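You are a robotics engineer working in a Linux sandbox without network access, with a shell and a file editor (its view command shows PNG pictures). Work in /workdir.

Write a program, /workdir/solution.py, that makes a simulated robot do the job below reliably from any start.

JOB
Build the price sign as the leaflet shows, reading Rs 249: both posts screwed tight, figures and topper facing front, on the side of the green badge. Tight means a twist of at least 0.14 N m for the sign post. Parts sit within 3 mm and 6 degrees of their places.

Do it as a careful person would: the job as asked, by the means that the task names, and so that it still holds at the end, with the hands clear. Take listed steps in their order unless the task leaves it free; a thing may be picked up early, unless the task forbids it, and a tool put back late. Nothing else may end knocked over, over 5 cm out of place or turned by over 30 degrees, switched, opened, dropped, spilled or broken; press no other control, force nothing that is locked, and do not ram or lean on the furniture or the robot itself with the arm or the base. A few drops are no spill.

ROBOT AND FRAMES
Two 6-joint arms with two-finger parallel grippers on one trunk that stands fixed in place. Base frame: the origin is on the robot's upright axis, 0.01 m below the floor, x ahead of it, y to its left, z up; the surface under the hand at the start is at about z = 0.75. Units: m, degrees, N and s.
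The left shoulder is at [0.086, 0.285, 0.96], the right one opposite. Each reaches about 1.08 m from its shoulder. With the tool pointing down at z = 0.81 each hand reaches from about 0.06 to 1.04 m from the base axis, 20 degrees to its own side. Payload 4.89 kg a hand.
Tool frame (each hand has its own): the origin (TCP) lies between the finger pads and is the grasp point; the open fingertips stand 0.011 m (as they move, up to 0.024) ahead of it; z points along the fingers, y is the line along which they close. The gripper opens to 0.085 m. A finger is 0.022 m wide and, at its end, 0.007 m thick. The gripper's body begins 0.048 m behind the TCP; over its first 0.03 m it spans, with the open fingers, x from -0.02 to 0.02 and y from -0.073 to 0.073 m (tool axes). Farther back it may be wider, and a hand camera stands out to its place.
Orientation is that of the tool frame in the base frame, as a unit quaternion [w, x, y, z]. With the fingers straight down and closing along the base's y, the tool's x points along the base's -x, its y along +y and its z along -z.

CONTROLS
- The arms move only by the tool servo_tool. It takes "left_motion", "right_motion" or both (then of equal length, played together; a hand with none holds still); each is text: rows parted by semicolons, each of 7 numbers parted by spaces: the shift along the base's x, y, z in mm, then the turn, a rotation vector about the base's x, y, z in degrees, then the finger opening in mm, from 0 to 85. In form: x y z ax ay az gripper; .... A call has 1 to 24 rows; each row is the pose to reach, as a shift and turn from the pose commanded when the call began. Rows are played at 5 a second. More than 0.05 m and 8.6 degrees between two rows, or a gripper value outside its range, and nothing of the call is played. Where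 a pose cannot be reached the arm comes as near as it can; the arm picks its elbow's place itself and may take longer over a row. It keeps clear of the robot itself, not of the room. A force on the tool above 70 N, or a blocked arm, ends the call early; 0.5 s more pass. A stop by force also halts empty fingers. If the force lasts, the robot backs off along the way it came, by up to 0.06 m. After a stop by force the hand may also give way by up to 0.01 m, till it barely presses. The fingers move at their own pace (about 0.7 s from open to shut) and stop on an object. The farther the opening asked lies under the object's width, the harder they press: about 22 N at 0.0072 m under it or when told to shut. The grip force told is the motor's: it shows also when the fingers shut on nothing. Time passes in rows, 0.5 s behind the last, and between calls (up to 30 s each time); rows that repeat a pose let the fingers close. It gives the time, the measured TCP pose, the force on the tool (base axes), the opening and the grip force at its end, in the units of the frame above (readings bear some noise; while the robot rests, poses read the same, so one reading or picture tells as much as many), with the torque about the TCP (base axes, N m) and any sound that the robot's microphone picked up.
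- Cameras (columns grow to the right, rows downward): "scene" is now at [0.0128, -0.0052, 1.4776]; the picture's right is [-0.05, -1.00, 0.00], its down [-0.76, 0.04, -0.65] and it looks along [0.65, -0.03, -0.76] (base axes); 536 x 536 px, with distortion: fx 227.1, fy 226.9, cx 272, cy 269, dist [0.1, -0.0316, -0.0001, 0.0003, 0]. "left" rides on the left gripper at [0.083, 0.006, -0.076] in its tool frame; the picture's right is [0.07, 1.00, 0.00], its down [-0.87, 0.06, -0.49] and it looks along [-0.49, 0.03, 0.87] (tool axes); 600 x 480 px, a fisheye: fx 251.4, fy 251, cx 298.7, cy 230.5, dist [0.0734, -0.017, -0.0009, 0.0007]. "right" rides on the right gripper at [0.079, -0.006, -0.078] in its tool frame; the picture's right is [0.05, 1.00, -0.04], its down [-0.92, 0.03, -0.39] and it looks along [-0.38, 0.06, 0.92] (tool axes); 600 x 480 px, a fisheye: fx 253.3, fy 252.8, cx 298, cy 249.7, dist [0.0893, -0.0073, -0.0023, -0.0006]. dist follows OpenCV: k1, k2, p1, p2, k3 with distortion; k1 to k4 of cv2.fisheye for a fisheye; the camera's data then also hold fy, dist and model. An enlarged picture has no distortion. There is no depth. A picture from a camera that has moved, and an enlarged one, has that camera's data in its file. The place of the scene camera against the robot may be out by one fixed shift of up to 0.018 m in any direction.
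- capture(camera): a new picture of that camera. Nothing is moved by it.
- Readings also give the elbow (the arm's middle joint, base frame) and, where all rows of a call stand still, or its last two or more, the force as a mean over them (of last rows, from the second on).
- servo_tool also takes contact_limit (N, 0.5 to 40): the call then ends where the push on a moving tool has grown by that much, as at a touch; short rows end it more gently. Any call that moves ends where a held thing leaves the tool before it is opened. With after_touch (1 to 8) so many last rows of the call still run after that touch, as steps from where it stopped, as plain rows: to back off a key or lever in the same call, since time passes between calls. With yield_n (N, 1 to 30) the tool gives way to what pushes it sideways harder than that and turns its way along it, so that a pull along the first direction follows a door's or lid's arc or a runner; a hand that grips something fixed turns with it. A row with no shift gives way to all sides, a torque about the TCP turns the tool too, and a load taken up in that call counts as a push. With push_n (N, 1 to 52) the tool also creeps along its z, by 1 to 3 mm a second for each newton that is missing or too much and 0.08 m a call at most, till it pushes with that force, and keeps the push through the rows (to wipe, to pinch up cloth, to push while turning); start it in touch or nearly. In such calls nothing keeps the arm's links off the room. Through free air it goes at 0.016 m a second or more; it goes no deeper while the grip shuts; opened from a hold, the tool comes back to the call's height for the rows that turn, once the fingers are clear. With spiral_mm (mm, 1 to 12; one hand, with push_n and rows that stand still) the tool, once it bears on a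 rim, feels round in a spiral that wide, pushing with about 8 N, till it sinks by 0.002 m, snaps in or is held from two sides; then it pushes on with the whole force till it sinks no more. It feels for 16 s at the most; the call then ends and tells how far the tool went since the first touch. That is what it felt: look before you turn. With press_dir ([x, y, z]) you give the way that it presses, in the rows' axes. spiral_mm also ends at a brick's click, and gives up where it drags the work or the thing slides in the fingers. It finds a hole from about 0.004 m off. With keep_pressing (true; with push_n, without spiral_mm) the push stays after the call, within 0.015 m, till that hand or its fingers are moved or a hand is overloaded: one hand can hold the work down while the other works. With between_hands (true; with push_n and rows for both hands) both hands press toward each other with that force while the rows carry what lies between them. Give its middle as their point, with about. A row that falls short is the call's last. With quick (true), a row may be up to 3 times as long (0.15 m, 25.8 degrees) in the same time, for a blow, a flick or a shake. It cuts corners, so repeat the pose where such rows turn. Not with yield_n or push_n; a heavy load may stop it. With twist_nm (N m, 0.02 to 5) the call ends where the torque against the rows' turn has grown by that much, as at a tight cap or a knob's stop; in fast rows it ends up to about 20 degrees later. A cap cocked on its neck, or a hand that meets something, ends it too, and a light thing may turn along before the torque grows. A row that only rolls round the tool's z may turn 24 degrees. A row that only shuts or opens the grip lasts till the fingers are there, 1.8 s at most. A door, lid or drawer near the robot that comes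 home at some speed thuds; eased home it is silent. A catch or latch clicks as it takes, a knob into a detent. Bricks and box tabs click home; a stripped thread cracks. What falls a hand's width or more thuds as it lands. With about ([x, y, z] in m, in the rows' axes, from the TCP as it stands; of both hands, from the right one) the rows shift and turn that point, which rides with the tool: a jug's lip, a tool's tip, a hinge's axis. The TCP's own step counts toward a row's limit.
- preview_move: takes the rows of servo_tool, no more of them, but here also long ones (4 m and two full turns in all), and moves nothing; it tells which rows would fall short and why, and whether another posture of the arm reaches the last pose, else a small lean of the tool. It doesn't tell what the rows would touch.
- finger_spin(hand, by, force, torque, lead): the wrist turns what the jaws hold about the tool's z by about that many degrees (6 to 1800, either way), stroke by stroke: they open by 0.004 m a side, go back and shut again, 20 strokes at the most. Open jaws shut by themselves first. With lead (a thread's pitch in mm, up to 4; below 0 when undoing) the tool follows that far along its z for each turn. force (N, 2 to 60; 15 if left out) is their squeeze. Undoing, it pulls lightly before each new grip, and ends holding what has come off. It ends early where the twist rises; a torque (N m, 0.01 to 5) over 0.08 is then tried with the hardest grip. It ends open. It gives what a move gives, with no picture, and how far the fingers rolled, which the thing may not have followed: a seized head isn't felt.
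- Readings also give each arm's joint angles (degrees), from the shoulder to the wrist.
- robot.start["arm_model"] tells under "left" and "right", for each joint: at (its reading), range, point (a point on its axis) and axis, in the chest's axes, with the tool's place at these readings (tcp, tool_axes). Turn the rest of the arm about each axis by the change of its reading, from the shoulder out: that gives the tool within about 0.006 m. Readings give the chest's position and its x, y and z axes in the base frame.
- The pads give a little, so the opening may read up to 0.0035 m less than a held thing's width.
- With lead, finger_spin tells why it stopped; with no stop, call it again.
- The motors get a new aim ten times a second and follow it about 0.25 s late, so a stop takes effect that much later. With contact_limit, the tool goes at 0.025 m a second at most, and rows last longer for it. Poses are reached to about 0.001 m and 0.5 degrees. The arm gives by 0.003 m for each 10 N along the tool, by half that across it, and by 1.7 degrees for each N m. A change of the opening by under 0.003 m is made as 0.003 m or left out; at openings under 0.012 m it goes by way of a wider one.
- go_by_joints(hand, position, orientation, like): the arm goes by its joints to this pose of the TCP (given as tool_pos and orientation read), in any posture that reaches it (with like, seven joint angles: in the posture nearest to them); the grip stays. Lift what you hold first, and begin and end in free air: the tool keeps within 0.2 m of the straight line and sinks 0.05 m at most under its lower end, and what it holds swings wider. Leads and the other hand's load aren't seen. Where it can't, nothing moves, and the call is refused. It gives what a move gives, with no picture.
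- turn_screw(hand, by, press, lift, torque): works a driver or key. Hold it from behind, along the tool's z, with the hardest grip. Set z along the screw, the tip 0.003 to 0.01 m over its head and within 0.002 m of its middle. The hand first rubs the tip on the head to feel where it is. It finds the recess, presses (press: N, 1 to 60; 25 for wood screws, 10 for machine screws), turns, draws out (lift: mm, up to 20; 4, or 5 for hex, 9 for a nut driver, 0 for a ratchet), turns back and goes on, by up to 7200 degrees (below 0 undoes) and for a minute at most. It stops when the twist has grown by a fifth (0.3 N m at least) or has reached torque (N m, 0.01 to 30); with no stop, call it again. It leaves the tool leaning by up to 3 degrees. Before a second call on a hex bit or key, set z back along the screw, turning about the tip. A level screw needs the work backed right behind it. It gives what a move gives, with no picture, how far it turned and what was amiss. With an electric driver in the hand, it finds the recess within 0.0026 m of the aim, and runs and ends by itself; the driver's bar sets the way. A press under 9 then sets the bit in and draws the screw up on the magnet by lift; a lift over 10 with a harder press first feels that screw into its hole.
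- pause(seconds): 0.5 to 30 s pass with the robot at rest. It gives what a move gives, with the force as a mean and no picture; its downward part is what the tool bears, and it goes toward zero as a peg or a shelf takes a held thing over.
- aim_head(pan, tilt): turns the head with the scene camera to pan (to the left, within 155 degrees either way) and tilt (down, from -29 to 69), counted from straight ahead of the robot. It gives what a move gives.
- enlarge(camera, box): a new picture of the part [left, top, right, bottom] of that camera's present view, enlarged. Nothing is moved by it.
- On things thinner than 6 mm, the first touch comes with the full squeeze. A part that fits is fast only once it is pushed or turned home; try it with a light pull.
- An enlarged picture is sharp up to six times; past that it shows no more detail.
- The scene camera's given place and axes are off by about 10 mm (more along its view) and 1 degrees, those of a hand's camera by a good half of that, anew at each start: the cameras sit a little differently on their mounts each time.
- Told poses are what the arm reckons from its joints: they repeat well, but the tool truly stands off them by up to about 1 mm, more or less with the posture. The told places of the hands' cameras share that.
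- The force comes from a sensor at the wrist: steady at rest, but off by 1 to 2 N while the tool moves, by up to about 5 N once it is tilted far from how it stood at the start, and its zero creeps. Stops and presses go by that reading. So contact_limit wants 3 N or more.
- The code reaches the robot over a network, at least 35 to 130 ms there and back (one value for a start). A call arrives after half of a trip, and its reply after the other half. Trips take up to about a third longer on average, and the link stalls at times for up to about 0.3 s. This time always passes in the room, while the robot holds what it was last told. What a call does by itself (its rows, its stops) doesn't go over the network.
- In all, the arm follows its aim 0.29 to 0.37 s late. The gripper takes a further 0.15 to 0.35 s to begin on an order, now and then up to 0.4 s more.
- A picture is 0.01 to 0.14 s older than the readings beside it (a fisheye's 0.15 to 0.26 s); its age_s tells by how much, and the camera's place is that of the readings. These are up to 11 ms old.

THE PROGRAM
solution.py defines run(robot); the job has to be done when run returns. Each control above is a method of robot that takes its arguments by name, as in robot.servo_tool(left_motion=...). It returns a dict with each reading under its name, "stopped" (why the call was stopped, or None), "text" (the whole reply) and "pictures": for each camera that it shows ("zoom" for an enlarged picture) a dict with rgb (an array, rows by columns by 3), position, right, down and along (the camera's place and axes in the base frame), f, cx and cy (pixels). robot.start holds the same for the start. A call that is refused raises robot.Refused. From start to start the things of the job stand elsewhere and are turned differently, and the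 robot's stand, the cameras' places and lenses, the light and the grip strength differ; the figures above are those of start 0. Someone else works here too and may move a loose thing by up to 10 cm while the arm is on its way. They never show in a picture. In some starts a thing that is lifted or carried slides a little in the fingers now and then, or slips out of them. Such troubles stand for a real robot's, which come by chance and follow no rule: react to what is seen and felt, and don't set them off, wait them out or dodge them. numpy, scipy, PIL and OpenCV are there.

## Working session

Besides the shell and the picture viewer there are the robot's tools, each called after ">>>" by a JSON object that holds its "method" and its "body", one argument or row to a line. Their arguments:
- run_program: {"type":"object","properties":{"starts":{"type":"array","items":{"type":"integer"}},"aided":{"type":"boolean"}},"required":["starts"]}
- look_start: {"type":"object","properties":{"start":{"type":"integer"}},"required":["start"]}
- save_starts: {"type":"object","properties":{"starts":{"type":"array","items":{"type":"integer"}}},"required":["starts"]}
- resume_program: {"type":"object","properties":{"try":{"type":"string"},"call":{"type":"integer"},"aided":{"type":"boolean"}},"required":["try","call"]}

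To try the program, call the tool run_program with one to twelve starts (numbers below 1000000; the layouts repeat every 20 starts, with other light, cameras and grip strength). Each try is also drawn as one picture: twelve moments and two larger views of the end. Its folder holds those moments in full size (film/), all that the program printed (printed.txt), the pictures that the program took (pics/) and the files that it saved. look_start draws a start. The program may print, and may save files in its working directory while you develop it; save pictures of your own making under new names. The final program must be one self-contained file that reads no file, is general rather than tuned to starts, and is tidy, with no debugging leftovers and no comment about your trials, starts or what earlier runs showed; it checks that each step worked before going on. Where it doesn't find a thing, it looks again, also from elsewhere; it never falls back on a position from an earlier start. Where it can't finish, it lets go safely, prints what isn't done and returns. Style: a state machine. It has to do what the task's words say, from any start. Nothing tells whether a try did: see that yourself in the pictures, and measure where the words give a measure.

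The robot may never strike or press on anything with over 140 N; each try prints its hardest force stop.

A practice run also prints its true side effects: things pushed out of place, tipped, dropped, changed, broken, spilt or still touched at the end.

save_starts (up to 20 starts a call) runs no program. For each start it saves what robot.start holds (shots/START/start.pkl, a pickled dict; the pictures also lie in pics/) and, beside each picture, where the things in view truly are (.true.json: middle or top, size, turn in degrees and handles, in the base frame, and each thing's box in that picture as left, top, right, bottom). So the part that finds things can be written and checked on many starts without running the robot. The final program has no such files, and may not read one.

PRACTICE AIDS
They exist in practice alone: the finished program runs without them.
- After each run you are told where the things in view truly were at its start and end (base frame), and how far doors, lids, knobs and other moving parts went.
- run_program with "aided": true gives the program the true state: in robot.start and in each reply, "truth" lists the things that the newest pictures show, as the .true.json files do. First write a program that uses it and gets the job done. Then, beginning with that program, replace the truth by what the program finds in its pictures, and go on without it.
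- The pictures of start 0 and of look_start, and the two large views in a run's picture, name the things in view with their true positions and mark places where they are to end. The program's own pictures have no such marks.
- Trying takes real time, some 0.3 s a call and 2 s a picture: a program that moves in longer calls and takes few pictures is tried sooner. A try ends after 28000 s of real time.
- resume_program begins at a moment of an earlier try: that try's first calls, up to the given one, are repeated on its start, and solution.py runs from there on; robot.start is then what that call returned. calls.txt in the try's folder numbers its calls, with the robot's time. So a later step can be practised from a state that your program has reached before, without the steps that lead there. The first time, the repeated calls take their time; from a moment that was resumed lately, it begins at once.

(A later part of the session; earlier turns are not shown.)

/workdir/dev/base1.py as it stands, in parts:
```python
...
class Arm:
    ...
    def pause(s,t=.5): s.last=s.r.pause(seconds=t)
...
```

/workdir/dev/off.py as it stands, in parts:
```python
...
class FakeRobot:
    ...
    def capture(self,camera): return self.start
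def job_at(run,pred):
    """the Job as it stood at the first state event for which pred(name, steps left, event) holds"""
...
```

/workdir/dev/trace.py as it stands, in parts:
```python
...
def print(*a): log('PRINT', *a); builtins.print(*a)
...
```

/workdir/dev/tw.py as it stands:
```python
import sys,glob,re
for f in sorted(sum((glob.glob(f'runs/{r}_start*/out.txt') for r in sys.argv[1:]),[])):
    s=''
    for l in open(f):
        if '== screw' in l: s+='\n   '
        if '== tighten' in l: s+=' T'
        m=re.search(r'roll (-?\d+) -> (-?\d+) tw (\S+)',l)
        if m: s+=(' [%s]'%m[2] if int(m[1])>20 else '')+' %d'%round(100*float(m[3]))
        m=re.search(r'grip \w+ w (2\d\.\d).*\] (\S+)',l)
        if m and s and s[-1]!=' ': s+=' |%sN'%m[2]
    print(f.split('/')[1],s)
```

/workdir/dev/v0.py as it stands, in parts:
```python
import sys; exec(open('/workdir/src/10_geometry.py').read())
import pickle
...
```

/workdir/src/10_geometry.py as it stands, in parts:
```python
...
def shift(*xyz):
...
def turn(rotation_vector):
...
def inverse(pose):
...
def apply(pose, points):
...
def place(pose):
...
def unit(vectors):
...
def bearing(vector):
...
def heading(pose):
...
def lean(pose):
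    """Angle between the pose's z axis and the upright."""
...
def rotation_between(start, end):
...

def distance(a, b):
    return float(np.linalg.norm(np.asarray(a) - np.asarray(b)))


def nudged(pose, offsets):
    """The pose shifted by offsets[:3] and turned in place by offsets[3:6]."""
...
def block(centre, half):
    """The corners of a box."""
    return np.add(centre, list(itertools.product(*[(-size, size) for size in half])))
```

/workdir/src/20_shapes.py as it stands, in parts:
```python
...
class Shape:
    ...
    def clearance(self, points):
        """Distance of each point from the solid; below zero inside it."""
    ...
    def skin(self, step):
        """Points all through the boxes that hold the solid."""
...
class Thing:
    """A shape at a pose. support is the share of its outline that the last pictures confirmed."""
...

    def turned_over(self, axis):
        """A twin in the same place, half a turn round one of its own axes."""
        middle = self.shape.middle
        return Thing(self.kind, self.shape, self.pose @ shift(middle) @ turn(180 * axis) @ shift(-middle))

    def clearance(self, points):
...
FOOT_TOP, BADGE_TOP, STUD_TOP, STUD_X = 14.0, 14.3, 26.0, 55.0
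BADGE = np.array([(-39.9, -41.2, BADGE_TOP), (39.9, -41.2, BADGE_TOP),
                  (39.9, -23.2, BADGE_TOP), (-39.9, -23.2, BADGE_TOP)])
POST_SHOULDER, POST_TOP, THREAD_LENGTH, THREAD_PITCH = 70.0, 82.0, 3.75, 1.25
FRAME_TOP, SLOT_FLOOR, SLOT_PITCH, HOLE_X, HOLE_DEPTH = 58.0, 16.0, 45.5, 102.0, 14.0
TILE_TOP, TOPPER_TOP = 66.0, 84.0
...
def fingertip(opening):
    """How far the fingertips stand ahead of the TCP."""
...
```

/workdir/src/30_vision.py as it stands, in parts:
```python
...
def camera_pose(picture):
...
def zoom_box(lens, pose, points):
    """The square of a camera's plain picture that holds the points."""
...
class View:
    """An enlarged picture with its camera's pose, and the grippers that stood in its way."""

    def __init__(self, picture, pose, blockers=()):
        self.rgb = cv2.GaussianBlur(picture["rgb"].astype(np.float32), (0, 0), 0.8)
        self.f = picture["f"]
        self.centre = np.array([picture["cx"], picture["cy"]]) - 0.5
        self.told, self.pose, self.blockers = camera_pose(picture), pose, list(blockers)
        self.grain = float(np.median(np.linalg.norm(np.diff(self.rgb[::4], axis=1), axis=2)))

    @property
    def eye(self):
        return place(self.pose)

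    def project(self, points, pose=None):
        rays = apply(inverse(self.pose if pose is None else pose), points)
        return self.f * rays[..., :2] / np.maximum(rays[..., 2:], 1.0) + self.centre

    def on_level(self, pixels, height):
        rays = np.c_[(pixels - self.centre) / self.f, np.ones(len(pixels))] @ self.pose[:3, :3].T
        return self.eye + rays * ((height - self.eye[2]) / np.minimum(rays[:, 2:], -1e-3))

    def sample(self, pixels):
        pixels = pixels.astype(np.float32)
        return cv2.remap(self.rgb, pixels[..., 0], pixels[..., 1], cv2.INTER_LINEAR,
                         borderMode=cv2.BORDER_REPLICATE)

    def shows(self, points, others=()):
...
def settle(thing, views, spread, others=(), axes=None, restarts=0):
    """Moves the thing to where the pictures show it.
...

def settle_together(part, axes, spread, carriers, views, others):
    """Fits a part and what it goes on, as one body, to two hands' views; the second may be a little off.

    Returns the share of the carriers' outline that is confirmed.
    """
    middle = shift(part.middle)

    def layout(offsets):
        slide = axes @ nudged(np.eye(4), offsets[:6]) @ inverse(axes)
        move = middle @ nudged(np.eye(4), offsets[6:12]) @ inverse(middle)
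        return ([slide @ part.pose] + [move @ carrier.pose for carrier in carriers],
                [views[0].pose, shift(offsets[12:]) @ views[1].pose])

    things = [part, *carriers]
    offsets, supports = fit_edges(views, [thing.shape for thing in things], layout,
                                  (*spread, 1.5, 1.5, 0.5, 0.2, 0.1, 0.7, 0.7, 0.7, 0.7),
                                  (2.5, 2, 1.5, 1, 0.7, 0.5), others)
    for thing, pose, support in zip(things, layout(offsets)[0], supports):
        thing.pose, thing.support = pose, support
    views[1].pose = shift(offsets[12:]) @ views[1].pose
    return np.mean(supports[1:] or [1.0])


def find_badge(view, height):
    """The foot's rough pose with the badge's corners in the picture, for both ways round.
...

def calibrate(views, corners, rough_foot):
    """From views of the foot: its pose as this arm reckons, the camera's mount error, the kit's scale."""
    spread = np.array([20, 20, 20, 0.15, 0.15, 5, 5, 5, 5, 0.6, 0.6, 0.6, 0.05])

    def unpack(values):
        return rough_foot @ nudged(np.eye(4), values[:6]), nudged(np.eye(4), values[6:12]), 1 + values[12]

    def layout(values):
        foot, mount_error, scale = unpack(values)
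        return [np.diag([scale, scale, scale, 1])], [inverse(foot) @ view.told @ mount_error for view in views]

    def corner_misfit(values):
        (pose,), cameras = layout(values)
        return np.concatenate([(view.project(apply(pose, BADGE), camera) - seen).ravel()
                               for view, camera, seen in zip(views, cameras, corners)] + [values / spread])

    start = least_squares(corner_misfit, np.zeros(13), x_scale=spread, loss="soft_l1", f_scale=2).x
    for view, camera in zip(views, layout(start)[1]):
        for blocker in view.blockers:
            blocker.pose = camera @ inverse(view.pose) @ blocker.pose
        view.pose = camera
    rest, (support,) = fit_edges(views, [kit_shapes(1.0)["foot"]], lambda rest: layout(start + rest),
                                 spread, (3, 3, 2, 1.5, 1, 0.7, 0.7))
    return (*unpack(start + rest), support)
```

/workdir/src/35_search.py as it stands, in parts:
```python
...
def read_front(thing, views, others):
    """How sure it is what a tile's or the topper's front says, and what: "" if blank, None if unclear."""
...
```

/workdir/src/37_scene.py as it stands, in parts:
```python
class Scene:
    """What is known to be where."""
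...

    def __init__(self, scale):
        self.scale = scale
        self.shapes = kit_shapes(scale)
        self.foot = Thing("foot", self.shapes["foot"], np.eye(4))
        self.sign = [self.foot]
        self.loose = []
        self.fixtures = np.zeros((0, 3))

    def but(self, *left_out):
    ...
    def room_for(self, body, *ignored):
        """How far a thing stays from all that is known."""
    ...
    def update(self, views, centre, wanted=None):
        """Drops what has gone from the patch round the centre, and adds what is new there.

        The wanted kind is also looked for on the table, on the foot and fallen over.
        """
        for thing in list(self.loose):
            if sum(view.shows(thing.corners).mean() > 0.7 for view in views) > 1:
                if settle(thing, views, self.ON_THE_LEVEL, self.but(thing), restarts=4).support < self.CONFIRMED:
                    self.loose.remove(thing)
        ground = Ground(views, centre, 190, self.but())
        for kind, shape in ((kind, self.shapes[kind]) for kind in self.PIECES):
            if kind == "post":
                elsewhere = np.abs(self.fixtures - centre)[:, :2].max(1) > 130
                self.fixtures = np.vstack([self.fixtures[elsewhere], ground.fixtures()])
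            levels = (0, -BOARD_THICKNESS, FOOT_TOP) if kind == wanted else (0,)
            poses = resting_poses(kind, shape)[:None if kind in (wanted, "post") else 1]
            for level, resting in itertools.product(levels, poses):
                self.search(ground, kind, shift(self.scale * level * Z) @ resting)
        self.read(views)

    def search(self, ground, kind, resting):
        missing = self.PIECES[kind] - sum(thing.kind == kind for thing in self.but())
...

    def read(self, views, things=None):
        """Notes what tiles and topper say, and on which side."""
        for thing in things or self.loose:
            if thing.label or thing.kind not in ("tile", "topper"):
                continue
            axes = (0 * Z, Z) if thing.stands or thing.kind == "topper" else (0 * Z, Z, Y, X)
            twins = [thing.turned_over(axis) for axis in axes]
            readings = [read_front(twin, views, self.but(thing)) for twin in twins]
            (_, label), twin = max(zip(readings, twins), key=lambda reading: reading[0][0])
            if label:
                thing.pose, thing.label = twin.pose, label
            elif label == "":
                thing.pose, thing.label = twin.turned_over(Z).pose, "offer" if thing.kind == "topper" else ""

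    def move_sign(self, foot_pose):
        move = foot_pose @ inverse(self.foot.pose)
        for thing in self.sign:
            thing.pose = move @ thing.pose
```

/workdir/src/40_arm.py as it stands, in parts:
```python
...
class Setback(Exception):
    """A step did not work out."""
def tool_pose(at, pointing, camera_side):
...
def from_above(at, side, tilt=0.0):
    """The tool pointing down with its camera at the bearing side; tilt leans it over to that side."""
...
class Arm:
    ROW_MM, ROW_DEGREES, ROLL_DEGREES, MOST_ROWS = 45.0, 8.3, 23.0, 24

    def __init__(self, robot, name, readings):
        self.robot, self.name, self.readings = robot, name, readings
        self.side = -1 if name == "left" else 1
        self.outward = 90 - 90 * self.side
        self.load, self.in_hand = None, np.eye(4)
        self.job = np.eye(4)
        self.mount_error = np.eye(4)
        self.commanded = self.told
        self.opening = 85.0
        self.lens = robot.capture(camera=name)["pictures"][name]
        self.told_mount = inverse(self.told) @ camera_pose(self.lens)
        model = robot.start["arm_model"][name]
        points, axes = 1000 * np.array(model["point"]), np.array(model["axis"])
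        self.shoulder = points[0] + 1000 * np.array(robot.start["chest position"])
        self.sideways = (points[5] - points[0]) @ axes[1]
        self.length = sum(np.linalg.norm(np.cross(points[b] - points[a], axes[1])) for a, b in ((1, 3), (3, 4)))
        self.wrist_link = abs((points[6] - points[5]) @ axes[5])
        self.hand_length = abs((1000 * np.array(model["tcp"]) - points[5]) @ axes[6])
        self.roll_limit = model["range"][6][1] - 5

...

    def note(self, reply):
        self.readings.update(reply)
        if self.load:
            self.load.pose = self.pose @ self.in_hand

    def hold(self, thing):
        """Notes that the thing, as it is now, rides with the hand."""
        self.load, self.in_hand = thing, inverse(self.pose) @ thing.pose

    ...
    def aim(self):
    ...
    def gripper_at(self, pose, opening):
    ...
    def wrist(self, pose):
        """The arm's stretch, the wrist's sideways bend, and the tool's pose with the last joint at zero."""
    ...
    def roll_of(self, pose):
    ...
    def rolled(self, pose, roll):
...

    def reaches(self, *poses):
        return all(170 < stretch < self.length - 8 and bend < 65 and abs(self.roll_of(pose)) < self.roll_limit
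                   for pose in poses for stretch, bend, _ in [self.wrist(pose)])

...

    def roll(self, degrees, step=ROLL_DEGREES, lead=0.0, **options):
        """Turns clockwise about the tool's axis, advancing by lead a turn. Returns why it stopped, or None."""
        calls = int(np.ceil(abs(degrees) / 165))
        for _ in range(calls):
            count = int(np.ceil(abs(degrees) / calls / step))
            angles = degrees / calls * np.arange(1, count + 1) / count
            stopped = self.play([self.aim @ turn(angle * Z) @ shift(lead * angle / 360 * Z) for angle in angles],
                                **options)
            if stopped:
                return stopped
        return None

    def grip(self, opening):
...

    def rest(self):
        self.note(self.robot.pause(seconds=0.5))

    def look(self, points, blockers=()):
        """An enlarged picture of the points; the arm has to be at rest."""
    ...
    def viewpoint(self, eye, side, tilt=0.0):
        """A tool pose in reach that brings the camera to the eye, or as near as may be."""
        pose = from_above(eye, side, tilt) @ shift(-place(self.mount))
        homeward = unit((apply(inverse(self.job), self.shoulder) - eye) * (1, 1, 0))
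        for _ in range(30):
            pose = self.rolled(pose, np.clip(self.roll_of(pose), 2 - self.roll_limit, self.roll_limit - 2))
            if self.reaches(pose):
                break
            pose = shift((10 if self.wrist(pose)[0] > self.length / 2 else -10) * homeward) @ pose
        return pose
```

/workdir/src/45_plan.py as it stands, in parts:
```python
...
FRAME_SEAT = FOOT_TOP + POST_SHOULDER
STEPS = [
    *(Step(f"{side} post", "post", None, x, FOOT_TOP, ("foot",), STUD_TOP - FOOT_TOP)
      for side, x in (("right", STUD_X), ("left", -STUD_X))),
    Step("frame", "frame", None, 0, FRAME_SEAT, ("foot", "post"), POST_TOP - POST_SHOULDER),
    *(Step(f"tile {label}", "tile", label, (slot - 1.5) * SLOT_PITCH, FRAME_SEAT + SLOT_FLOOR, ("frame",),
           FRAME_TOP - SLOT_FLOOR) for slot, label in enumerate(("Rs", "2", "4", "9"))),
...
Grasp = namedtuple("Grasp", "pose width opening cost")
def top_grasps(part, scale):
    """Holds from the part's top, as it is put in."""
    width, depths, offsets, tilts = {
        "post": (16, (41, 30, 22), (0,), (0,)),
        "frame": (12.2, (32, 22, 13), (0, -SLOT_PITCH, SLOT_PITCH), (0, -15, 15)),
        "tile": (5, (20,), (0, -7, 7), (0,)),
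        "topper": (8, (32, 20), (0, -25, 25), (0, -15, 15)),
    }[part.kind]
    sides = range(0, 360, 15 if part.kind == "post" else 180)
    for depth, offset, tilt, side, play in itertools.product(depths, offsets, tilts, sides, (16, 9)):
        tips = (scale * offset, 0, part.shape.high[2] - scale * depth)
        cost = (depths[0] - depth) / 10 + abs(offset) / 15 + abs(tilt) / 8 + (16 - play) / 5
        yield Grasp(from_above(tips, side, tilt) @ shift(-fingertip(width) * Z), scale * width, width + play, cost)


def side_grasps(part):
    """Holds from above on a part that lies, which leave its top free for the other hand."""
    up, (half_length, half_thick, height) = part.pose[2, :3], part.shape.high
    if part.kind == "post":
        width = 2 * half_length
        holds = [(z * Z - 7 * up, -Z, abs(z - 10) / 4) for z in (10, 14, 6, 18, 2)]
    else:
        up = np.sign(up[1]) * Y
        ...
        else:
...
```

```bash
cd /workdir && cp -r src keep/src_014
python - <<'EOF'
import re
def sub(f,a,b,n=1):
    s=open(f).read(); assert s.count(a)>=1,(f,a); open(f,'w').write(s.replace(a,b,n))
def between(f,a,b,new):
    s=open(f).read(); i=s.index(a); j=s.index(b,i) if b else len(s); open(f,'w').write(s[:i]+new+s[j:])

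f='src/20_shapes.py'
sub(f,'''    @property
    def stands(self):''','''    @property
    def bottom(self):
        return apply(self.pose, self.shape.skin(500.0))[:, 2].min()

    @property
    def top(self):
        return self.corners[:, 2].max()

    @property
    def stands(self):''')
sub(f,'''    def turned_over(self, axis):
        """A twin in the same place, half a turn round one of its own axes."""
        middle = self.shape.middle
        return Thing(self.kind, self.shape, self.pose @ shift(middle) @ turn(180 * axis) @ shift(-middle))
''','''    def twin_at(self, pose):
        return Thing(self.kind, self.shape, pose)

    def turned_over(self, axis):
        """A twin in the same place, half a turn round one of its own axes."""
        middle = self.shape.middle
        return self.twin_at(self.pose @ shift(middle) @ turn(180 * axis) @ shift(-middle))
''')
f='src/10_geometry.py'
sub(f,'''    return np.add(centre, list(itertools.product(*[(-size, size) for size in half])))
''','''    return np.add(centre, list(itertools.product(*[(-size, size) for size in half])))


def block_round(points, margin):
    """The corners of an upright box that holds the points with a margin to its sides."""
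    return block((points.min(0) + points.max(0)) / 2, np.ptp(points, axis=0) / 2 + (margin, margin, 0))
''')
sub(f,'''def distance(a, b):''','''def angle_between(start, end):
    return float(np.linalg.norm(rotation_between(start, end)))


def distance(a, b):''')

f='src/30_vision.py'
sub(f,'''def settle_together(''','''def settle_slid(part, views, axes, others):
    """Like settle, for a part that may have slid far along the axes' z, and swung about their y."""
    held, best = inverse(axes) @ part.pose, part.twin_at(part.pose)
    for swing, across in itertools.product(sorted(range(-42, 43, 7), key=abs), (0, -6, 6)):
        for along in range(0, 30, 5):
            twin = part.twin_at(axes @ shift(across, 0, along) @ turn(swing * Y) @ held)
            if settle(twin, views, (3, 0.7, 3, 0.4, 4, 0.5), others, axes).support > best.support + 0.01:
                best = twin
        if best.support > (0.48 if part.kind == "frame" else 0.65):
            break
    part.pose, part.support = best.pose, best.support


def settle_together(''')

f='src/37_scene.py'
sub(f,'''        self.read(views)

    def search''','''        for thing in self.unread():
            self.read(thing, views)

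    def search''')
between(f,'    def read(self, views','    def move_sign','''    def unread(self):
        return [thing for thing in self.loose if thing.kind in ("tile", "topper") and not thing.label]

    def read(self, thing, views):
        """Notes what a tile or the topper says, and on which side."""
        axes = (0 * Z, Z) if thing.stands and thing.label != "" or thing.kind == "topper" else (0 * Z, Z, Y, X)
        twins = [thing.turned_over(axis) for axis in axes]
        readings = [read_front(twin, views, self.but(thing)) for twin in twins]
        (_, label), twin = max(zip(readings, twins), key=lambda reading: reading[0][0])
        if label:
            thing.pose, thing.label = twin.pose, label
        elif label == "":
            thing.pose = twin.turned_over(Z).pose
            thing.label = "offer" if thing.kind == "topper" else thing.label

'''.replace(' and thing.label != ""',''))

f='src/40_arm.py'
between(f,'    def note(self, reply):','    def hold(','''    def follow_load(self):
        """Moves the held thing along with the hand, as long as it is between the fingers."""
        if self.load:
            self.load.pose = self.pose @ self.in_hand
            if self.width < 1.5:
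                kind, self.load = self.load.kind, None
                raise Setback(f"the {kind} slipped out of the fingers")

''')
sub(f,'''        self.length = sum(np.linalg.norm(np.cross(points[b] - points[a], axes[1])) for a, b in ((1, 3), (3, 4)))
''','''        links = [np.linalg.norm(np.cross(points[b] - points[a], axes[1])) for a, b in ((1, 3), (3, 4))]
        self.most_stretch = sum(links) - 8
''')
between(f,'    def reaches(self','    def roll(self','''    def overreach(self, pose):
        """By how much the pose is too far for the arm; infinite if its joints forbid the pose."""
        stretch, bend, _ = self.wrist(pose)
        allowed = stretch > 170 and bend < 65 and abs(self.roll_of(pose)) < self.roll_limit
        return max(0.0, stretch - self.most_stretch) if allowed else np.inf

    def reaches(self, *poses):
        return not any(self.overreach(pose) for pose in poses)

    def within_reach(self, pose):
        """The pose, leant back towards the shoulder by as little as brings it into reach."""
        axis = unit(np.cross(pose[:3, 2], place(pose) - apply(inverse(self.job), self.shoulder)))
        for _ in range(60):
            if self.wrist(pose)[0] <= self.most_stretch:
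                break
            pose = nudged(pose, np.r_[0 * Z, 0.5 * axis])
        return pose

    def line(self, start, goal, step):
        """Rows along a straight line, turning the way that the last joint allows."""
        rolls = self.roll_of(start), self.roll_of(goal)
        needed = max(distance(place(start), place(goal)) / step, angle_between(start, goal) / self.ROW_DEGREES)
        while needed < 200:
            rows, count = [], int(needed + 0.999)
            for share in np.linspace(0, 1, count + 1)[1:]:
                between = (1 - share) * start + share * goal
                between[:3, 2] = unit(between[:3, 2])
                rows.append(self.within_reach(self.rolled(between, np.interp(share, (0, 1), rolls))))
            widest = max(map(angle_between, [start] + rows, rows), default=0.0)
            if widest <= self.ROW_DEGREES:
                return rows
            needed = max(count + 1, count * widest / self.ROW_DEGREES)
        raise Setback(f"the {self.name} arm has no smooth way to its goal")

    def path(self, goals, step):
        stops = [self.aim, *map(self.within_reach, goals)]
        return [row for start, goal in zip(stops, stops[1:]) for row in self.line(start, goal, step)]

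    # Moves.

    def play(self, rows, **options):
        """Plays poses as rows. Returns why the robot stopped early, or None."""
        for first in range(0, len(rows), self.MOST_ROWS):
            poses = [self.job @ row for row in rows[first:first + self.MOST_ROWS]]
            numbers = [(*(place(pose) - place(self.commanded)), *rotation_between(self.commanded, pose),
                        self.opening) for pose in poses]
            text = "; ".join(" ".join(f"{value:.3f}" for value in row) for row in numbers)
            self.readings.update(self.robot.servo_tool(**{self.name + "_motion": text}, **options))
            self.commanded, stopped = poses[-1], self.readings["stopped"]
            if stopped or "push_n" in options or not self.is_at(self.aim, 2.5, 1.5):
                self.commanded = self.told
            self.follow_load()
            if stopped:
                return stopped
        return None

    def is_at(self, goal, mm, degrees):
        return distance(place(self.pose), place(goal)) < mm and angle_between(self.pose, goal) < degrees

    def move(self, *goals, step=ROW_MM, roughly=False):
        """Moves through free air from pose to pose."""
        stopped = self.play(self.path(goals, step))
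        if stopped or not (roughly or self.is_at(self.within_reach(goals[-1]), 5, 3)):
            raise Setback(f"the {self.name} hand did not get there ({stopped or 'out of reach'})")

    def feel(self, *goals, step=5.0):
        """Moves gently from pose to pose; True if it was stopped by a touch before the end."""
        touched = self.play(self.path(goals, step), contact_limit=self.TOUCH_N)
        return bool(touched) and not self.is_at(self.within_reach(goals[-1]), 2.5, 3)

    def press(self, direction, **options):
        """Pushes firmly for three seconds, and follows as far as the push takes the tool."""
        self.play([self.aim] * 15, push_n=self.PRESS_N, press_dir=(self.job[:3, :3] @ direction).tolist(), **options)

''')
sub(f,'''45.0, 8.3, 23.0, 24
''','''45.0, 8.3, 23.0, 24
    TOUCH_N, PRESS_N = 4.5, 9.0
''')
sub(f,'''    def rest(self):
        self.note(self.robot.pause(seconds=0.5))
''','''    def let_go(self, back):
        """Opens just enough, draws back along the fingers, and then opens wide."""
        self.load = None
        self.grip(self.opening or self.width + 12)
        self.move(self.aim @ shift(-back * Z), step=15, roughly=True)
        self.grip(85)

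    def rest(self):
        self.readings.update(self.robot.pause(seconds=0.5))
        self.follow_load()
''')
sub(f,'self.length / 2','self.most_stretch / 2')

f='src/45_plan.py'
sub(f,'''    width, depths, offsets, tilts = {
        "post": (16, (41, 30, 22), (0,), (0,)),
        "frame": (12.2, (32, 22, 13), (0, -SLOT_PITCH, SLOT_PITCH), (0, -15, 15)),
        "tile": (5, (20,), (0, -7, 7), (0,)),
        "topper": (8, (32, 20), (0, -25, 25), (0, -15, 15)),
''','''    width, middle, depths, offsets, tilts = {
        "post": (16, 0, (41, 30, 22), (0,), (0,)),
        "frame": (12.2, 0.3, (32, 22, 13), (0, -SLOT_PITCH, SLOT_PITCH), (0, -15, 15)),
        "tile": (5, 0, (20,), (0, -7, 7), (0,)),
        "topper": (8, 0, (32, 20), (0, -25, 25), (0, -15, 15)),
''')
sub(f,'tips = (scale * offset, 0,','tips = (scale * offset, middle,')
between(f,'def side_grasps(',None,'''def lying_post_grasps(post, scale):
    """Holds from above on a post that lies, which leave its top free for the other hand."""
    spots = ((10, 25.8, 0), (16, 25.8, 1.5), (3, 25.8, 2), (37, 16, 2))
    for (z, width, cost), sink, roll, pitch, play in itertools.product(
            spots, (7, 3.5), (0, -12, 12, -24, 24), (0, -20, 20), (14, 8)):
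        pose = turn(roll * Z) @ tool_pose(scale * z * Z, -post.pose[2, :3], -Z) @ turn(pitch * Y)
        yield Grasp(pose @ shift((sink - fingertip(width)) * Z), scale * width, scale * width + play,
                    cost + (7 - sink) / 2 + abs(roll) / 10 + abs(pitch) / 12 + (14 - play) / 5)


def lying_plate_grasps(plate):
    """The same for a tile, the frame or the topper, by two of its edges."""
    half_length, half_thick, height = plate.shape.high
    up = np.sign(plate.pose[2, 1]) * Y
    if plate.kind == "tile":
        width = 2 * half_length
        spots = [(height / 2 * Z, side * Z, 1 + side) for side in (-1, 1)]
        spots += [(z * Z, -Z, 1) for z in (10, 20, 40) if plate.label]
    else:
        bottom = plate.shape.boxes[0, 2, 0]
        width = height - bottom
        spots = [(np.array([x, 0, (bottom + height) / 2]), np.sign(x) * X, abs(x) / 20) for x in (-46, 46)]
    for (spot, camera_side, cost), pitch, play in itertools.product(spots, (0, 20), (14, 8)):
        tips = spot + (1.2 + 11 * np.sin(np.radians(pitch)) - half_thick) * up
        pose = tool_pose(tips, -up, camera_side) @ turn(-pitch * Y) @ shift(-fingertip(width) * Z)
        yield Grasp(pose, width, width + play, cost + pitch / 8 + (14 - play) / 5)


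def best_grasp(arm, scene, part, grasps):
    """The merit of the hold in reach that keeps best clear of other things, and that hold."""
    best = (-np.inf, None)
    for grasp in sorted(grasps, key=lambda grasp: grasp.cost):
        pose = part.pose @ grasp.pose
        if 7 - grasp.cost > best[0] and arm.overreach(pose) < 18:
            grippers = [arm.gripper_at(arm.within_reach(pose @ shift(-back * Z)), grasp.opening)
                        for back in (0, 35, 70)]
            room = min(scene.room_for(gripper, part) for gripper in grippers)
            merit = min(room, 5) + min(room, 20) / 10 - grasp.cost - arm.overreach(pose) / 4
            if room > 0.5 and grippers[0].bottom > part.bottom + 0.5 and merit > best[0]:
                best = (merit, grasp)
    return best


''')
EOF
cat > src/47_hands.py <<'EOF'
class Hands:
    """Both arms over the scene: how they get about, and how they look at it."""

    TABLE_Z = 750.0
    LOOSE_TOP = FOOT_TOP + TOPPER_TOP
    LEAFLET_Y = 190.0
    MOST_SLIDE = 25.0

    def __init__(self, robot):
        readings = dict(robot.start)
        self.robot = robot
        self.arms = [Arm(robot, name, readings) for name in ("left", "right")]
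        self.scene = Scene(1.0, np.eye(4))

    def other(self, arm):
        return self.arms[arm is self.arms[0]]

    def nearest_first(self, point):
        return sorted(self.arms, key=lambda arm: -arm.side * point[0])

    # Getting about.

    def travel(self, arm, goal, roughly=False):
        """Up, across above everything on the way, and down to the goal."""
        if arm.is_at(goal, 3, 2):
            return
        ends = (arm.aim, goal)
        top, hang = self.LOOSE_TOP, 35.0
        way = np.linspace(place(arm.aim), place(goal), 30) * (1, 1, 0)
        if self.scene.foot.clearance(way).min() < 135:
            top = max(top, *(thing.top for thing in self.scene.sign))
        if arm.load:
            hang = self.MOST_SLIDE + max(end[2, 3] - arm.load.twin_at(end @ arm.in_hand).bottom for end in ends)
        arm.move(*(shift(max(0.0, top + hang + 22 - end[2, 3]) * Z) @ end for end in ends), goal, roughly=roughly)

    def go_to_view(self, arm, eye, side, tilt=0.0):
        pose = arm.viewpoint(np.minimum(eye, (np.inf, self.LEAFLET_Y, np.inf)), side, tilt)
        while self.scene.room_for(arm.gripper_at(pose, 85)) < 15:
            pose = shift(10 * Z) @ pose
        self.travel(arm, pose, roughly=True)

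    def park(self, arm):
        self.go_to_view(arm, np.array([330.0 * arm.side, -260, 330]), -90)

    def watch(self, arm, point):
        """Puts the arm's camera before the point, to look at it from the robot's side."""
        side = -90 + 22 * arm.side
        self.go_to_view(arm, point + apply(turn(side * Z), (265, 0, 135)), side, 50)

    # Looking.

    def view_from(self, arm, eye, side, tilt, points):
        self.go_to_view(arm, np.array(eye, float), side, tilt)
        arm.rest()
        return arm.look(points, [self.other(arm).gripper])

    def views_of(self, arm, points):
        """The points as this hand and as the other hand see them."""
        arm.rest()
        return [one.look(block_round(points, 20), [self.other(one).gripper]) for one in (arm, self.other(arm))]

    def head_view(self, x, y):
        lens = self.robot.capture(camera="scene")["pictures"]["scene"]
        box = zoom_box(lens, camera_pose(lens), block((x, y, self.TABLE_Z), (220, 250, 0)))
        picture = self.robot.enlarge(camera="scene", box=box)["pictures"]["zoom"]
        return View(picture, camera_pose(picture))

    def overviews(self):
        """Views of the table in the base frame: from the head, again with the hands aside, then from each hand."""
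        yield self.head_view(700, 0)
        for arm in self.arms:
            arm.job = np.eye(4)
            arm.move(shift(max(0.0, self.TABLE_Z + 300 - arm.aim[2, 3]) * Z) @ arm.aim,
                     from_above((450, -400 * arm.side, self.TABLE_Z + 300), 180), roughly=True)
        for spot in ((700, 0), (450, 0), (650, 300), (650, -300)):
            yield self.head_view(*spot)
        for arm in self.arms:
            aside, spot = arm.aim, np.array([680, -100 * arm.side, self.TABLE_Z])
            arm.move(from_above(spot + 300 * Z, 180), roughly=True)
            arm.rest()
            view = arm.look(block(spot, (220, 220, 0)))
            arm.move(aside, roughly=True)
            yield view

    def calibrate(self, arm):
        """Ties the arm and its camera to the foot. Returns the kit's scale."""
        s, facing, views, corners = arm.side, self.scene.foot.pose, [], []
        self.park(self.other(arm))
        for *eye, side, tilt in ((150 * s, -30, 210, arm.outward, 25), (50 * s, -10, 210, arm.outward, 0),
                                 (100 * s, -50, 220, -90, 0), (0, -170, 170, -90, 35), (0, -60, 330, -90, 0),
                                 (0, 30, 220, -90, 0), (-100 * s, -50, 220, -90, 0),
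                                 (-50 * s, -10, 210, 180 - arm.outward, 0)):
            view = self.view_from(arm, eye, side, tilt, block(FOOT_TOP * Z, (112, 55, 0)))
            for foot, pixels in find_badge(view, FOOT_TOP):
                if angle_between(foot, facing) < 60:
                    views.append(view)
                    corners.append(pixels)
        if len(views) < 5:
            raise Setback(f"the {arm.name} camera does not see the badge")
        foot, mount_error, scale, support = calibrate(views, corners, arm.job @ facing)
        if support < 0.8:
            raise Setback(f"the {arm.name} camera's views of the foot do not agree")
        arm.job, arm.mount_error = foot @ inverse(facing), mount_error
        return scale

    def follow_sign(self, arm):
        """Looks at the badge from where the arm is. If the sign has moved, notes where to, and returns True."""
        foot, scale = self.scene.foot, self.scene.scale
        arm.rest()
        view = arm.look(block_round(foot.corners, 70), [self.other(arm).gripper])
        for pose, _ in find_badge(view, scale * BADGE_TOP):
            seen = foot.twin_at(pose @ shift((1 - scale) * BADGE.mean(0)))
            if (angle_between(seen.pose, foot.pose) < 90
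                    and settle(seen, [view], (2.5, 2.5, 0, 0, 0, 3), self.scene.loose, restarts=6).support > 0.55
                    and np.abs(seen.corners - foot.corners).max() > 4):
                self.scene.move_sign(seen.pose)
                return True
        return False

    def survey(self, spot, wanted=None):
        """Looks at the work surface round the spot from three sides."""
        centre = np.array([*spot[:2], 30.0])
        arm, patch = self.nearest_first(centre)[0], block(centre, (135, 135, 0))
        self.park(self.other(arm))
        views = [self.view_from(arm, centre + apply(turn(side * Z), (90, 0, 255)), side, 0, patch)
                 for side in (90 - 75 * arm.side, -90, 90 + 75 * arm.side)]
        self.scene.update(views, centre, wanted)

    def read(self, thing):
        """Looks at the printed side of a standing tile or topper until it can be read."""
        arm = self.nearest_first(thing.middle)[0]
        for swing in (0, 30, -30, 180, 0):
            if thing.label or not thing.stands:
                return
            self.park(self.other(arm))
            side = heading(thing.pose) - 90 + swing
            unread = [other for other in self.scene.unread() if distance(other.middle, thing.middle) < 130]
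            eye = thing.middle * (1, 1, 0) + apply(turn(side * Z), (105, 0, 200))
            view = self.view_from(arm, eye, side, 0, np.vstack([other.corners for other in unread]))
            for other in unread:
                self.scene.read(other, [view])

    def show_underside(self, arm):
        """The other hand's view of the held part's side that faces away from the palm."""
        spot = place(self.scene.foot.pose) + (0, -170, 220)
        pointing = unit(np.array([-arm.side, 0.5, -0.3]))
        self.travel(arm, tool_pose(spot, pointing, Y))
        side = bearing(pointing)
        return self.view_from(self.other(arm), spot + apply(turn(side * Z), (250, 0, 80)), side, 50,
                              block_round(arm.load.corners, 20))


EOF
cat > src/50_job.py <<'EOF'
# ----------------------------------------------------------------------------
# The job, as a state machine. Each state's method returns the next state.
# ----------------------------------------------------------------------------

class State(enum.Enum):
    FIND_FOOT = "find_foot"
    CALIBRATE = "calibrate"
    FIND_PART = "find_part"
    PICK = "pick"
    HAND_OVER = "hand_over"
    ALIGN = "align"
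    INSERT = "insert"
    CHECK = "check"
    SCREW = "screw"
    RECOVER = "recover"
    PUT_BACK = "put_back"
    FINISH = "finish"
    END = "end"


class Job:
    """Goes through the leaflet's steps, each from FIND_PART to CHECK. A setback leads to RECOVER."""

    STATIONS = [(225, 10), (-225, 10), (0, 0), (-220, -170), (0, -170), (220, -170), (-420, 0), (420, 0)]
    MOST_SETBACKS = 8
    TIGHT_NM, TWIST_NOISE_NM = 0.14, 0.025

    def __init__(self, robot):
        self.robot = robot
        self.hands = Hands(robot)
        self.calibrated = False
        self.steps = list(STEPS)
        self.setbacks = 0
        self.arm = self.hands.arms[0]
        self.part = self.grasp = self.taken_from = self.last_seen = None
        self.tight = False

    def run(self):
        state = State.FIND_FOOT
        while state is not State.END:
            try:
                state = getattr(self, state.value)()
            except (Setback, self.robot.Refused) as setback:
                print(f"Setback in {state.value}: {setback}")
                self.setbacks += 1
                state = State.RECOVER if self.setbacks < self.MOST_SETBACKS + 4 else State.END
        print("Not done: " + ", ".join(step.name for step in self.steps) if self.steps else "The sign is built.")

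    # The present step.

    @property
    def scene(self):
        return self.hands.scene

    @property
    def helper(self):
        return self.hands.other(self.arm)

    @property
    def step(self):
        return self.steps[0]

    @property
    def depth(self):
        return self.scene.scale * self.step.depth

    @property
    def carriers(self):
        return [thing for thing in self.scene.sign if thing.kind in self.step.carriers]

    @property
    def gives_up(self):
        return self.setbacks > self.MOST_SETBACKS

    def seat(self, height=0.0):
        """The present part's place, or a pose so much above it."""
        carrier = self.carriers[0]
        base = FRAME_SEAT if carrier.kind == "frame" else 0.0
        return carrier.pose @ shift(self.scene.scale * np.array([self.step.x, 0, self.step.z - base]) + height * Z)

    def height_over_seat(self):
        return (inverse(self.seat()) @ self.part.pose)[2, 3]

    def tool_over_seat(self, height, arm=None, grasp=None):
        """The tool's pose with the part so high above its place. A post may be turned at will."""
        arm = arm or self.arm
        hold = grasp.pose if grasp else inverse(arm.in_hand)
        spin = arm.outward - heading(self.seat() @ hold) if self.step.kind == "post" else 0.0
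        return self.seat(height) @ turn(spin * Z) @ hold

    def can_insert(self, arm, grasp):
        return arm.reaches(*(self.tool_over_seat(height, arm, grasp) for height in (0, self.depth + 6)))

    # The states.

    def find_foot(self):
        """Finds the badge and lays the job frame under the foot."""
        for view in self.hands.overviews():
            ways = [foot for foot, _ in find_badge(view, self.hands.TABLE_Z + 20)]
            if ways:
                job = max(ways, key=lambda foot: foot[0, 1])
                for arm in self.hands.arms:
                    arm.job = job
                self.scene.foot.pose = inverse(job) @ ways[self.setbacks // 2 % 2]
                return State.CALIBRATE
        raise Setback("the badge is not in sight")

    def calibrate(self):
        """Ties both hand cameras to the foot, and takes stock on either side of it."""
        scale = np.mean([self.hands.calibrate(arm) for arm in self.hands.arms])
        left, right = self.hands.arms
        if distance(place(left.job), place(right.job)) > 5:
            raise Setback("the arms do not agree on where the foot is")
        self.hands.scene = Scene(scale, self.scene.foot.pose)
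        self.calibrated, self.setbacks = True, 0
        for station in self.STATIONS[:2]:
            self.hands.survey(station)
        return State.FIND_PART

    def find_part(self):
        """Chooses the step's part, looking further and further round if need be."""
        if self.last_seen is None and self.choose_part():
            return State.PICK
        first = self.last_seen or self.STATIONS[self.step.kind != "tile"]
        for station in sorted({first, *self.STATIONS}, key=lambda station: distance(station, first)):
            self.hands.survey(station, self.step.kind)
            if self.choose_part():
                self.last_seen = None
                return State.PICK
        raise Setback(f"the {self.step.name} is nowhere to be taken")

    def pick(self):
        """Makes sure from close by that the part is still there, grips it and lifts it."""
        arm, part, grasp = self.arm, self.part, self.grasp

        def above(height):
            pose = part.pose @ grasp.pose
            return pose @ shift((max(part.top, TOPPER_TOP) + height - pose[2, 3]) / pose[2, 2] * Z)

        self.hands.park(self.helper)
        self.hands.travel(arm, above(46))
        arm.rest()
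        view = arm.look(block_round(part.corners, 15))
        if settle(part, [view], (1.5, 1.5, 0.3, 0.2, 0.2, 2), self.scene.but(part), restarts=3).support < 0.5:
            raise Setback(f"the {self.step.name} is no longer where it was")
        arm.grip(grasp.opening)
        if arm.feel(above(38), part.pose @ grasp.pose):
            raise Setback(f"the hand met something on its way to the {self.step.name}")
        self.taken_from = part.pose
        self.close_on(arm, grasp)
        self.scene.loose.remove(part)
        arm.move(shift(20 * Z) @ arm.aim, step=5)
        return self.carry_on()

    def hand_over(self):
        """Passes a part that was lying to the other hand, which takes it by its top."""
        giver, taker, part = self.arm, self.helper, self.part
        if part.label != self.step.label:
            self.hands.show_underside(giver)
            self.read_part(self.measure_load())
            self.hands.park(taker)
            if part.label != self.step.label:
                return State.PUT_BACK
        pose, grasp = self.plan_hand_over()
        self.hands.travel(giver, pose)
        self.hands.travel(taker, part.pose @ grasp.pose @ shift(-75 * Z))
        view = self.measure_load()[1]
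        goal = shift(place(taker.pose @ taker.mount) - view.eye) @ part.pose @ grasp.pose
        if not taker.is_at(goal @ shift(-75 * Z), 15, 8):
            raise Setback(f"the {self.step.name} has slid in the fingers")
        taker.grip(grasp.opening + 6)
        if taker.feel(goal @ shift(-60 * Z), goal):
            raise Setback("the hands met something as they closed in")
        self.close_on(taker, grasp)
        self.taken_from = shift(part.twin_at(self.taken_from).middle * (1, 1, 0))
        giver.let_go(70)
        self.hands.park(giver)
        return State.ALIGN

    def align(self):
        """Brings the part just over its place, by what both hands see."""
        arm = self.arm
        self.hands.travel(arm, self.tool_over_seat(self.depth + 40), roughly=True)
        self.watch_seat()
        self.read_part(self.measure_load(self.carriers))
        if self.part.label != self.step.label:
            return State.PUT_BACK
        if angle_between(arm.pose, self.tool_over_seat(0)) > 60:
            raise Setback(f"the {self.step.name} faces the wrong way")
        for _ in range(3):
            if arm.feel(self.tool_over_seat(max(self.height_over_seat(), self.depth + 9)),
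                        self.tool_over_seat(self.depth + 6)):
                raise Setback(f"the {self.step.name} met something above its place")
            self.measure_load(self.carriers)
            if arm.is_at(self.tool_over_seat(self.depth + 6), 3, 2):
                return State.INSERT
        raise Setback(f"the {self.step.name} does not line up with its place")

    def insert(self):
        """Lowers the part and presses it home; if it catches on the rim, feels round for the way in."""
        arm, down = self.arm, -self.seat()[:3, 2]
        home = THREAD_LENGTH if self.part.kind == "post" else 0.0
        arm.feel(self.tool_over_seat(self.depth + 2), self.tool_over_seat(home - 2.5), step=2)
        for search in ({}, {"spiral_mm": 2}):
            if home + 1.5 < self.height_over_seat() < self.depth + 2.5:
                arm.press(down, **search)
        if abs(self.height_over_seat() - home) > 2.5:
            raise Setback(f"the {self.step.name} did not go home")
        self.scene.sign.append(self.part)
        arm.let_go(45)
        return State.CHECK

    def check(self):
        """Looks whether the part sits in its place. If it does not, it is taken anew."""
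        part = self.part
        self.hands.travel(self.arm, self.tool_over_seat(45, grasp=self.grasp), roughly=True)
        self.watch_seat()
        part.pose = self.seat()
        views = self.hands.views_of(self.arm, np.vstack([part.corners, part.corners + self.depth * Z]))
        axes = self.seat(part.shape.middle[2])
        settle_slid(part, views, axes, self.scene.but(part))
        settle_together(part, axes, (1, 1, 3, 1, 2, 1), self.carriers, views, self.scene.but(part, *self.carriers))
        *sideways, proud = apply(inverse(axes), part.middle)
        unscrewed = part.kind == "post" and not self.tight
        if part.support < 0.45 or np.hypot(*sideways) > 3 or proud > 2.2 + unscrewed * THREAD_LENGTH or lean(part.pose) > 5:
            self.scene.sign.remove(part)
            self.scene.loose.append(part)
            raise Setback(f"the {self.step.name} does not sit in its place")
        if unscrewed:
            return State.SCREW
        self.steps.pop(0)
        self.part, self.tight, self.setbacks = None, False, 0
        return State.FIND_PART if self.steps else State.FINISH

    def screw(self):
        """Runs the post down its thread by the shaft, then tightens it by its wider base."""
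        arm, height = self.arm, np.clip(self.height_over_seat(), 0, THREAD_LENGTH)
        for _ in range(7):
            self.take_post(height + 41 * self.scene.scale, 26, -160)
            stopped = arm.roll(320, lead=THREAD_PITCH, twist_nm=0.1)
            height = max(0.0, height - THREAD_PITCH * (arm.roll_of(arm.pose) + 160) / 360)
            arm.grip(26)
            if stopped and self.tighten(height):
                self.tight = True
                arm.let_go(75)
                return State.CHECK
        raise Setback(f"the {self.step.name} does not get tight")

    def recover(self):
        """Frees the hands, and works out from where the step goes on."""
        if not self.calibrated:
            return State.END if self.gives_up else State.FIND_FOOT
        for arm in (self.helper, self.arm):
            arm.rest()
            if not arm.load and arm.opening < 85:
                arm.let_go(70)
        if self.arm.load:
            self.hands.park(self.helper)
            return State.PUT_BACK if self.gives_up else self.carry_on()
        if self.gives_up or not self.steps:
            return State.FINISH
        if self.part in self.scene.sign:
            return State.CHECK
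        return self.track_lost_part() if self.part else State.FIND_PART

    def put_back(self):
        """Sets the part down where it came from: it is the wrong one, or the job cannot go on."""
        arm, goal = self.arm, self.taken_from @ inverse(self.arm.in_hand)
        self.hands.park(self.helper)
        self.hands.travel(arm, shift(50 * Z) @ goal, roughly=True)
        arm.feel(shift(-15 * Z) @ goal, step=3)
        self.scene.loose.append(self.part)
        self.part, self.setbacks = None, self.setbacks + 1
        arm.let_go(70)
        return State.FINISH if self.gives_up else State.FIND_PART

    def finish(self):
        """Takes both hands clear."""
        for arm in (self.helper, self.arm):
            self.hands.park(arm)
        return State.END

    # Choosing and taking.

    def choose_part(self):
        """Picks out the part, the arm and the hold for this step. False if there is none."""
        parts = [thing for thing in self.scene.loose if thing.kind == self.step.kind]
        for part in parts:
            if not any(other.label == self.step.label for other in parts):
                self.hands.read(part)
        parts = [part for part in parts if part.label == self.step.label] or [part for part in parts if not part.label]
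        best = -np.inf
        for part in parts:
            for far, arm in enumerate(self.hands.nearest_first(part.middle)):
                merit, grasp = best_grasp(arm, self.scene, part, self.grasps_for(arm, part))
                if merit - 3 * far > best:
                    best, self.arm, self.part, self.grasp = merit - 3 * far, arm, part, grasp
        return best > -np.inf

    def grasps_for(self, arm, part):
        if not part.stands:
            return lying_post_grasps(part, self.scene.scale) if part.kind == "post" else lying_plate_grasps(part)
        return [grasp._replace(cost=grasp.cost + 0.5 * (grasp.pose[0, 0] * arm.side < 0))
                for grasp in top_grasps(part, self.scene.scale) if self.can_insert(arm, grasp)]

    def close_on(self, arm, grasp):
        arm.grip(0)
        if not max(grasp.width - 3.6, 2) < arm.width < grasp.width + 2:
            raise Setback(f"the fingers did not close on the {self.step.name}")
        self.arm, self.grasp = arm, grasp
        self.part.pose = arm.pose @ inverse(grasp.pose)
        arm.hold(self.part)

    def carry_on(self):
        held_by_its_top = self.grasp.pose[2, 2] < -0.7
        return State.ALIGN if held_by_its_top else State.HAND_OVER

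    def track_lost_part(self):
        """A part that fell over its place may have gone home. One that is seen there is taken anew."""
        part, over_seat = self.part, distance(self.part.middle[:2], place(self.seat())[:2]) < 15
        if over_seat and part not in self.scene.loose:
            self.scene.sign.append(part)
            return State.CHECK
        if not over_seat or part.support < 0.5:
            self.scene.loose = [thing for thing in self.scene.loose if thing is not part]
            self.last_seen = tuple(part.middle[:2])
        self.part, self.tight = None, False
        return State.FIND_PART

    def plan_hand_over(self):
        """A pose in which the hand offers the part's top to the other hand, and that hand's hold."""
        giver, taker, part = self.arm, self.helper, self.part
        in_the_way = apply(inverse(giver.in_hand), giver.gripper_at(giver.pose, giver.width + 12).shape.skin(4.0))
        grasps = [grasp for grasp in top_grasps(part, self.scene.scale)
                  if abs(grasp.pose[1, 1]) > 0.99 and self.can_insert(taker, grasp)
                  and taker.gripper_at(grasp.pose, grasp.opening + 6).clearance(in_the_way).min() > 3]
        offer = tool_pose(0 * Z, (-giver.side, 0, -1), Z) @ inverse(tool_pose(0 * Z, Z, giver.in_hand[:3, 2]))
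        for height, ahead, swing in itertools.product((140, 200, 260), (170, 230, 110), (0, -20, 20, -40, 40)):
            pose = shift(place(self.scene.foot.pose) + (0, -ahead, height)) @ turn(swing * Z) @ offer
            offered = part.twin_at(pose @ giver.in_hand)
            for grasp in sorted(grasps, key=lambda grasp: (grasp.cost, (offered.pose @ grasp.pose)[1, 0]))[:4]:
                hold = offered.pose @ grasp.pose
                bodies = (offered, giver.gripper_at(pose, 85), taker.gripper_at(hold, 85))
                if (giver.reaches(pose) and taker.reaches(hold, hold @ shift(-75 * Z))
                        and min(min(self.scene.room_for(body), body.bottom) for body in bodies) > 25):
                    return pose, grasp
        raise Setback("the hands cannot meet")

    # Measuring.

    def watch_seat(self):
        self.hands.watch(self.helper, place(self.seat(self.depth)))
        if self.hands.follow_sign(self.helper):
            self.hands.park(self.helper)
            raise Setback("the sign has been moved")

    def measure_load(self, carriers=()):
        """Measures how the part sits in the fingers, and where its carriers are. Returns the views."""
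        arm, part = self.arm, self.part
        beyond = self.seat() if carriers else shift(self.hands.MOST_SLIDE * arm.pose[:3, 2]) @ part.pose
        views = self.hands.views_of(arm, np.vstack([part.corners, part.twin_at(beyond).corners]))
        part.pose, pads = arm.pose @ inverse(self.grasp.pose), arm.pose @ shift(12 * Z)
        settle_slid(part, views, pads, self.scene.but(part))
        support = settle_together(part, pads, (1.5, 0.7, 1.5, 0.4, 2.0, 0.5), carriers, views,
                                  self.scene.but(part, *carriers))
        if part.support < 0.5:
            raise Setback(f"the {self.step.name} cannot be made out in the fingers")
        arm.hold(part)
        if support < 0.35:
            raise Setback(f"the place for the {self.step.name} cannot be made out")
        return views

    def read_part(self, views):
        """Reads the held tile or topper, which may turn out to be the other way round."""
        if self.step.label:
            before = self.part.pose
            self.scene.read(self.part, views)
            flip = inverse(before) @ self.part.pose
            self.grasp = self.grasp._replace(pose=inverse(flip) @ self.grasp.pose)
            self.taken_from = self.taken_from @ flip
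            self.arm.hold(self.part)

    # Screwing.

    def take_post(self, tips_height, opening, roll):
        """Grips the post on its stud, with the last joint at roll. Returns the twist read before the grip."""
        arm = self.arm
        arm.opening = opening
        arm.roll(roll - arm.roll_of(arm.aim))
        arm.feel(arm.rolled(self.seat(tips_height + fingertip(20)) @ from_above(0 * Z, 0), roll))
        free = arm.twist
        arm.grip(0)
        if arm.width < 10:
            raise Setback(f"the {self.step.name} is not on its stud")
        return free

    def tighten(self, height):
        """Turns on by small steps. True once the post has borne more than the twist that counts as tight."""
        arm, twists = self.arm, []
        free = self.take_post(height + self.scene.scale * POST_TOP - 71, 36, -40)
        while len(twists) < 20 and sum(twist > self.TIGHT_NM + 2 * self.TWIST_NOISE_NM for twist in twists) < 2:
            arm.roll(4, step=2)
            twists.append(arm.twist - free)
        arm.grip(36)
        return max(twists) > self.TIGHT_NM + self.TWIST_NOISE_NM


def run(robot):
    Job(robot).run()
EOF
python - <<'EOF'
def sub(f,a,b,n=1):
    s=open(f).read(); assert s.count(a)>=1,(f,a); open(f,'w').write(s.replace(a,b,n))
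f='/workdir/src/37_scene.py'
sub(f,'def __init__(self, scale):','def __init__(self, scale, foot_pose):')
sub(f,'self.shapes["foot"], np.eye(4))','self.shapes["foot"], foot_pose)')
f='/workdir/src/47_hands.py'
sub(f,'''        """The other hand's view of the held part's side that faces away from the palm."""''','''        """Turns the held part's side that faces away from the palm towards the other hand's camera."""''')
sub(f,'''        return self.view_from(self.other(arm), spot + apply(turn(side * Z), (250, 0, 80)), side, 50,
                              block_round(arm.load.corners, 20))
''','''        self.go_to_view(self.other(arm), spot + apply(turn(side * Z), (250, 0, 80)), side, 50)
''')
EOF
cat > dev/ed.py <<'EOF'
def sub(f,a,b,n=1):
    f='/workdir/'+f; s=open(f).read(); assert s.count(a)>=1,(f,a); open(f,'w').write(s.replace(a,b,n))
def between(f,a,b,new):
    f='/workdir/'+f; s=open(f).read(); i=s.index(a); j=s.index(b,i) if b else len(s); open(f,'w').write(s[:i]+new+s[j:])
EOF
```

```text
(no output)
```

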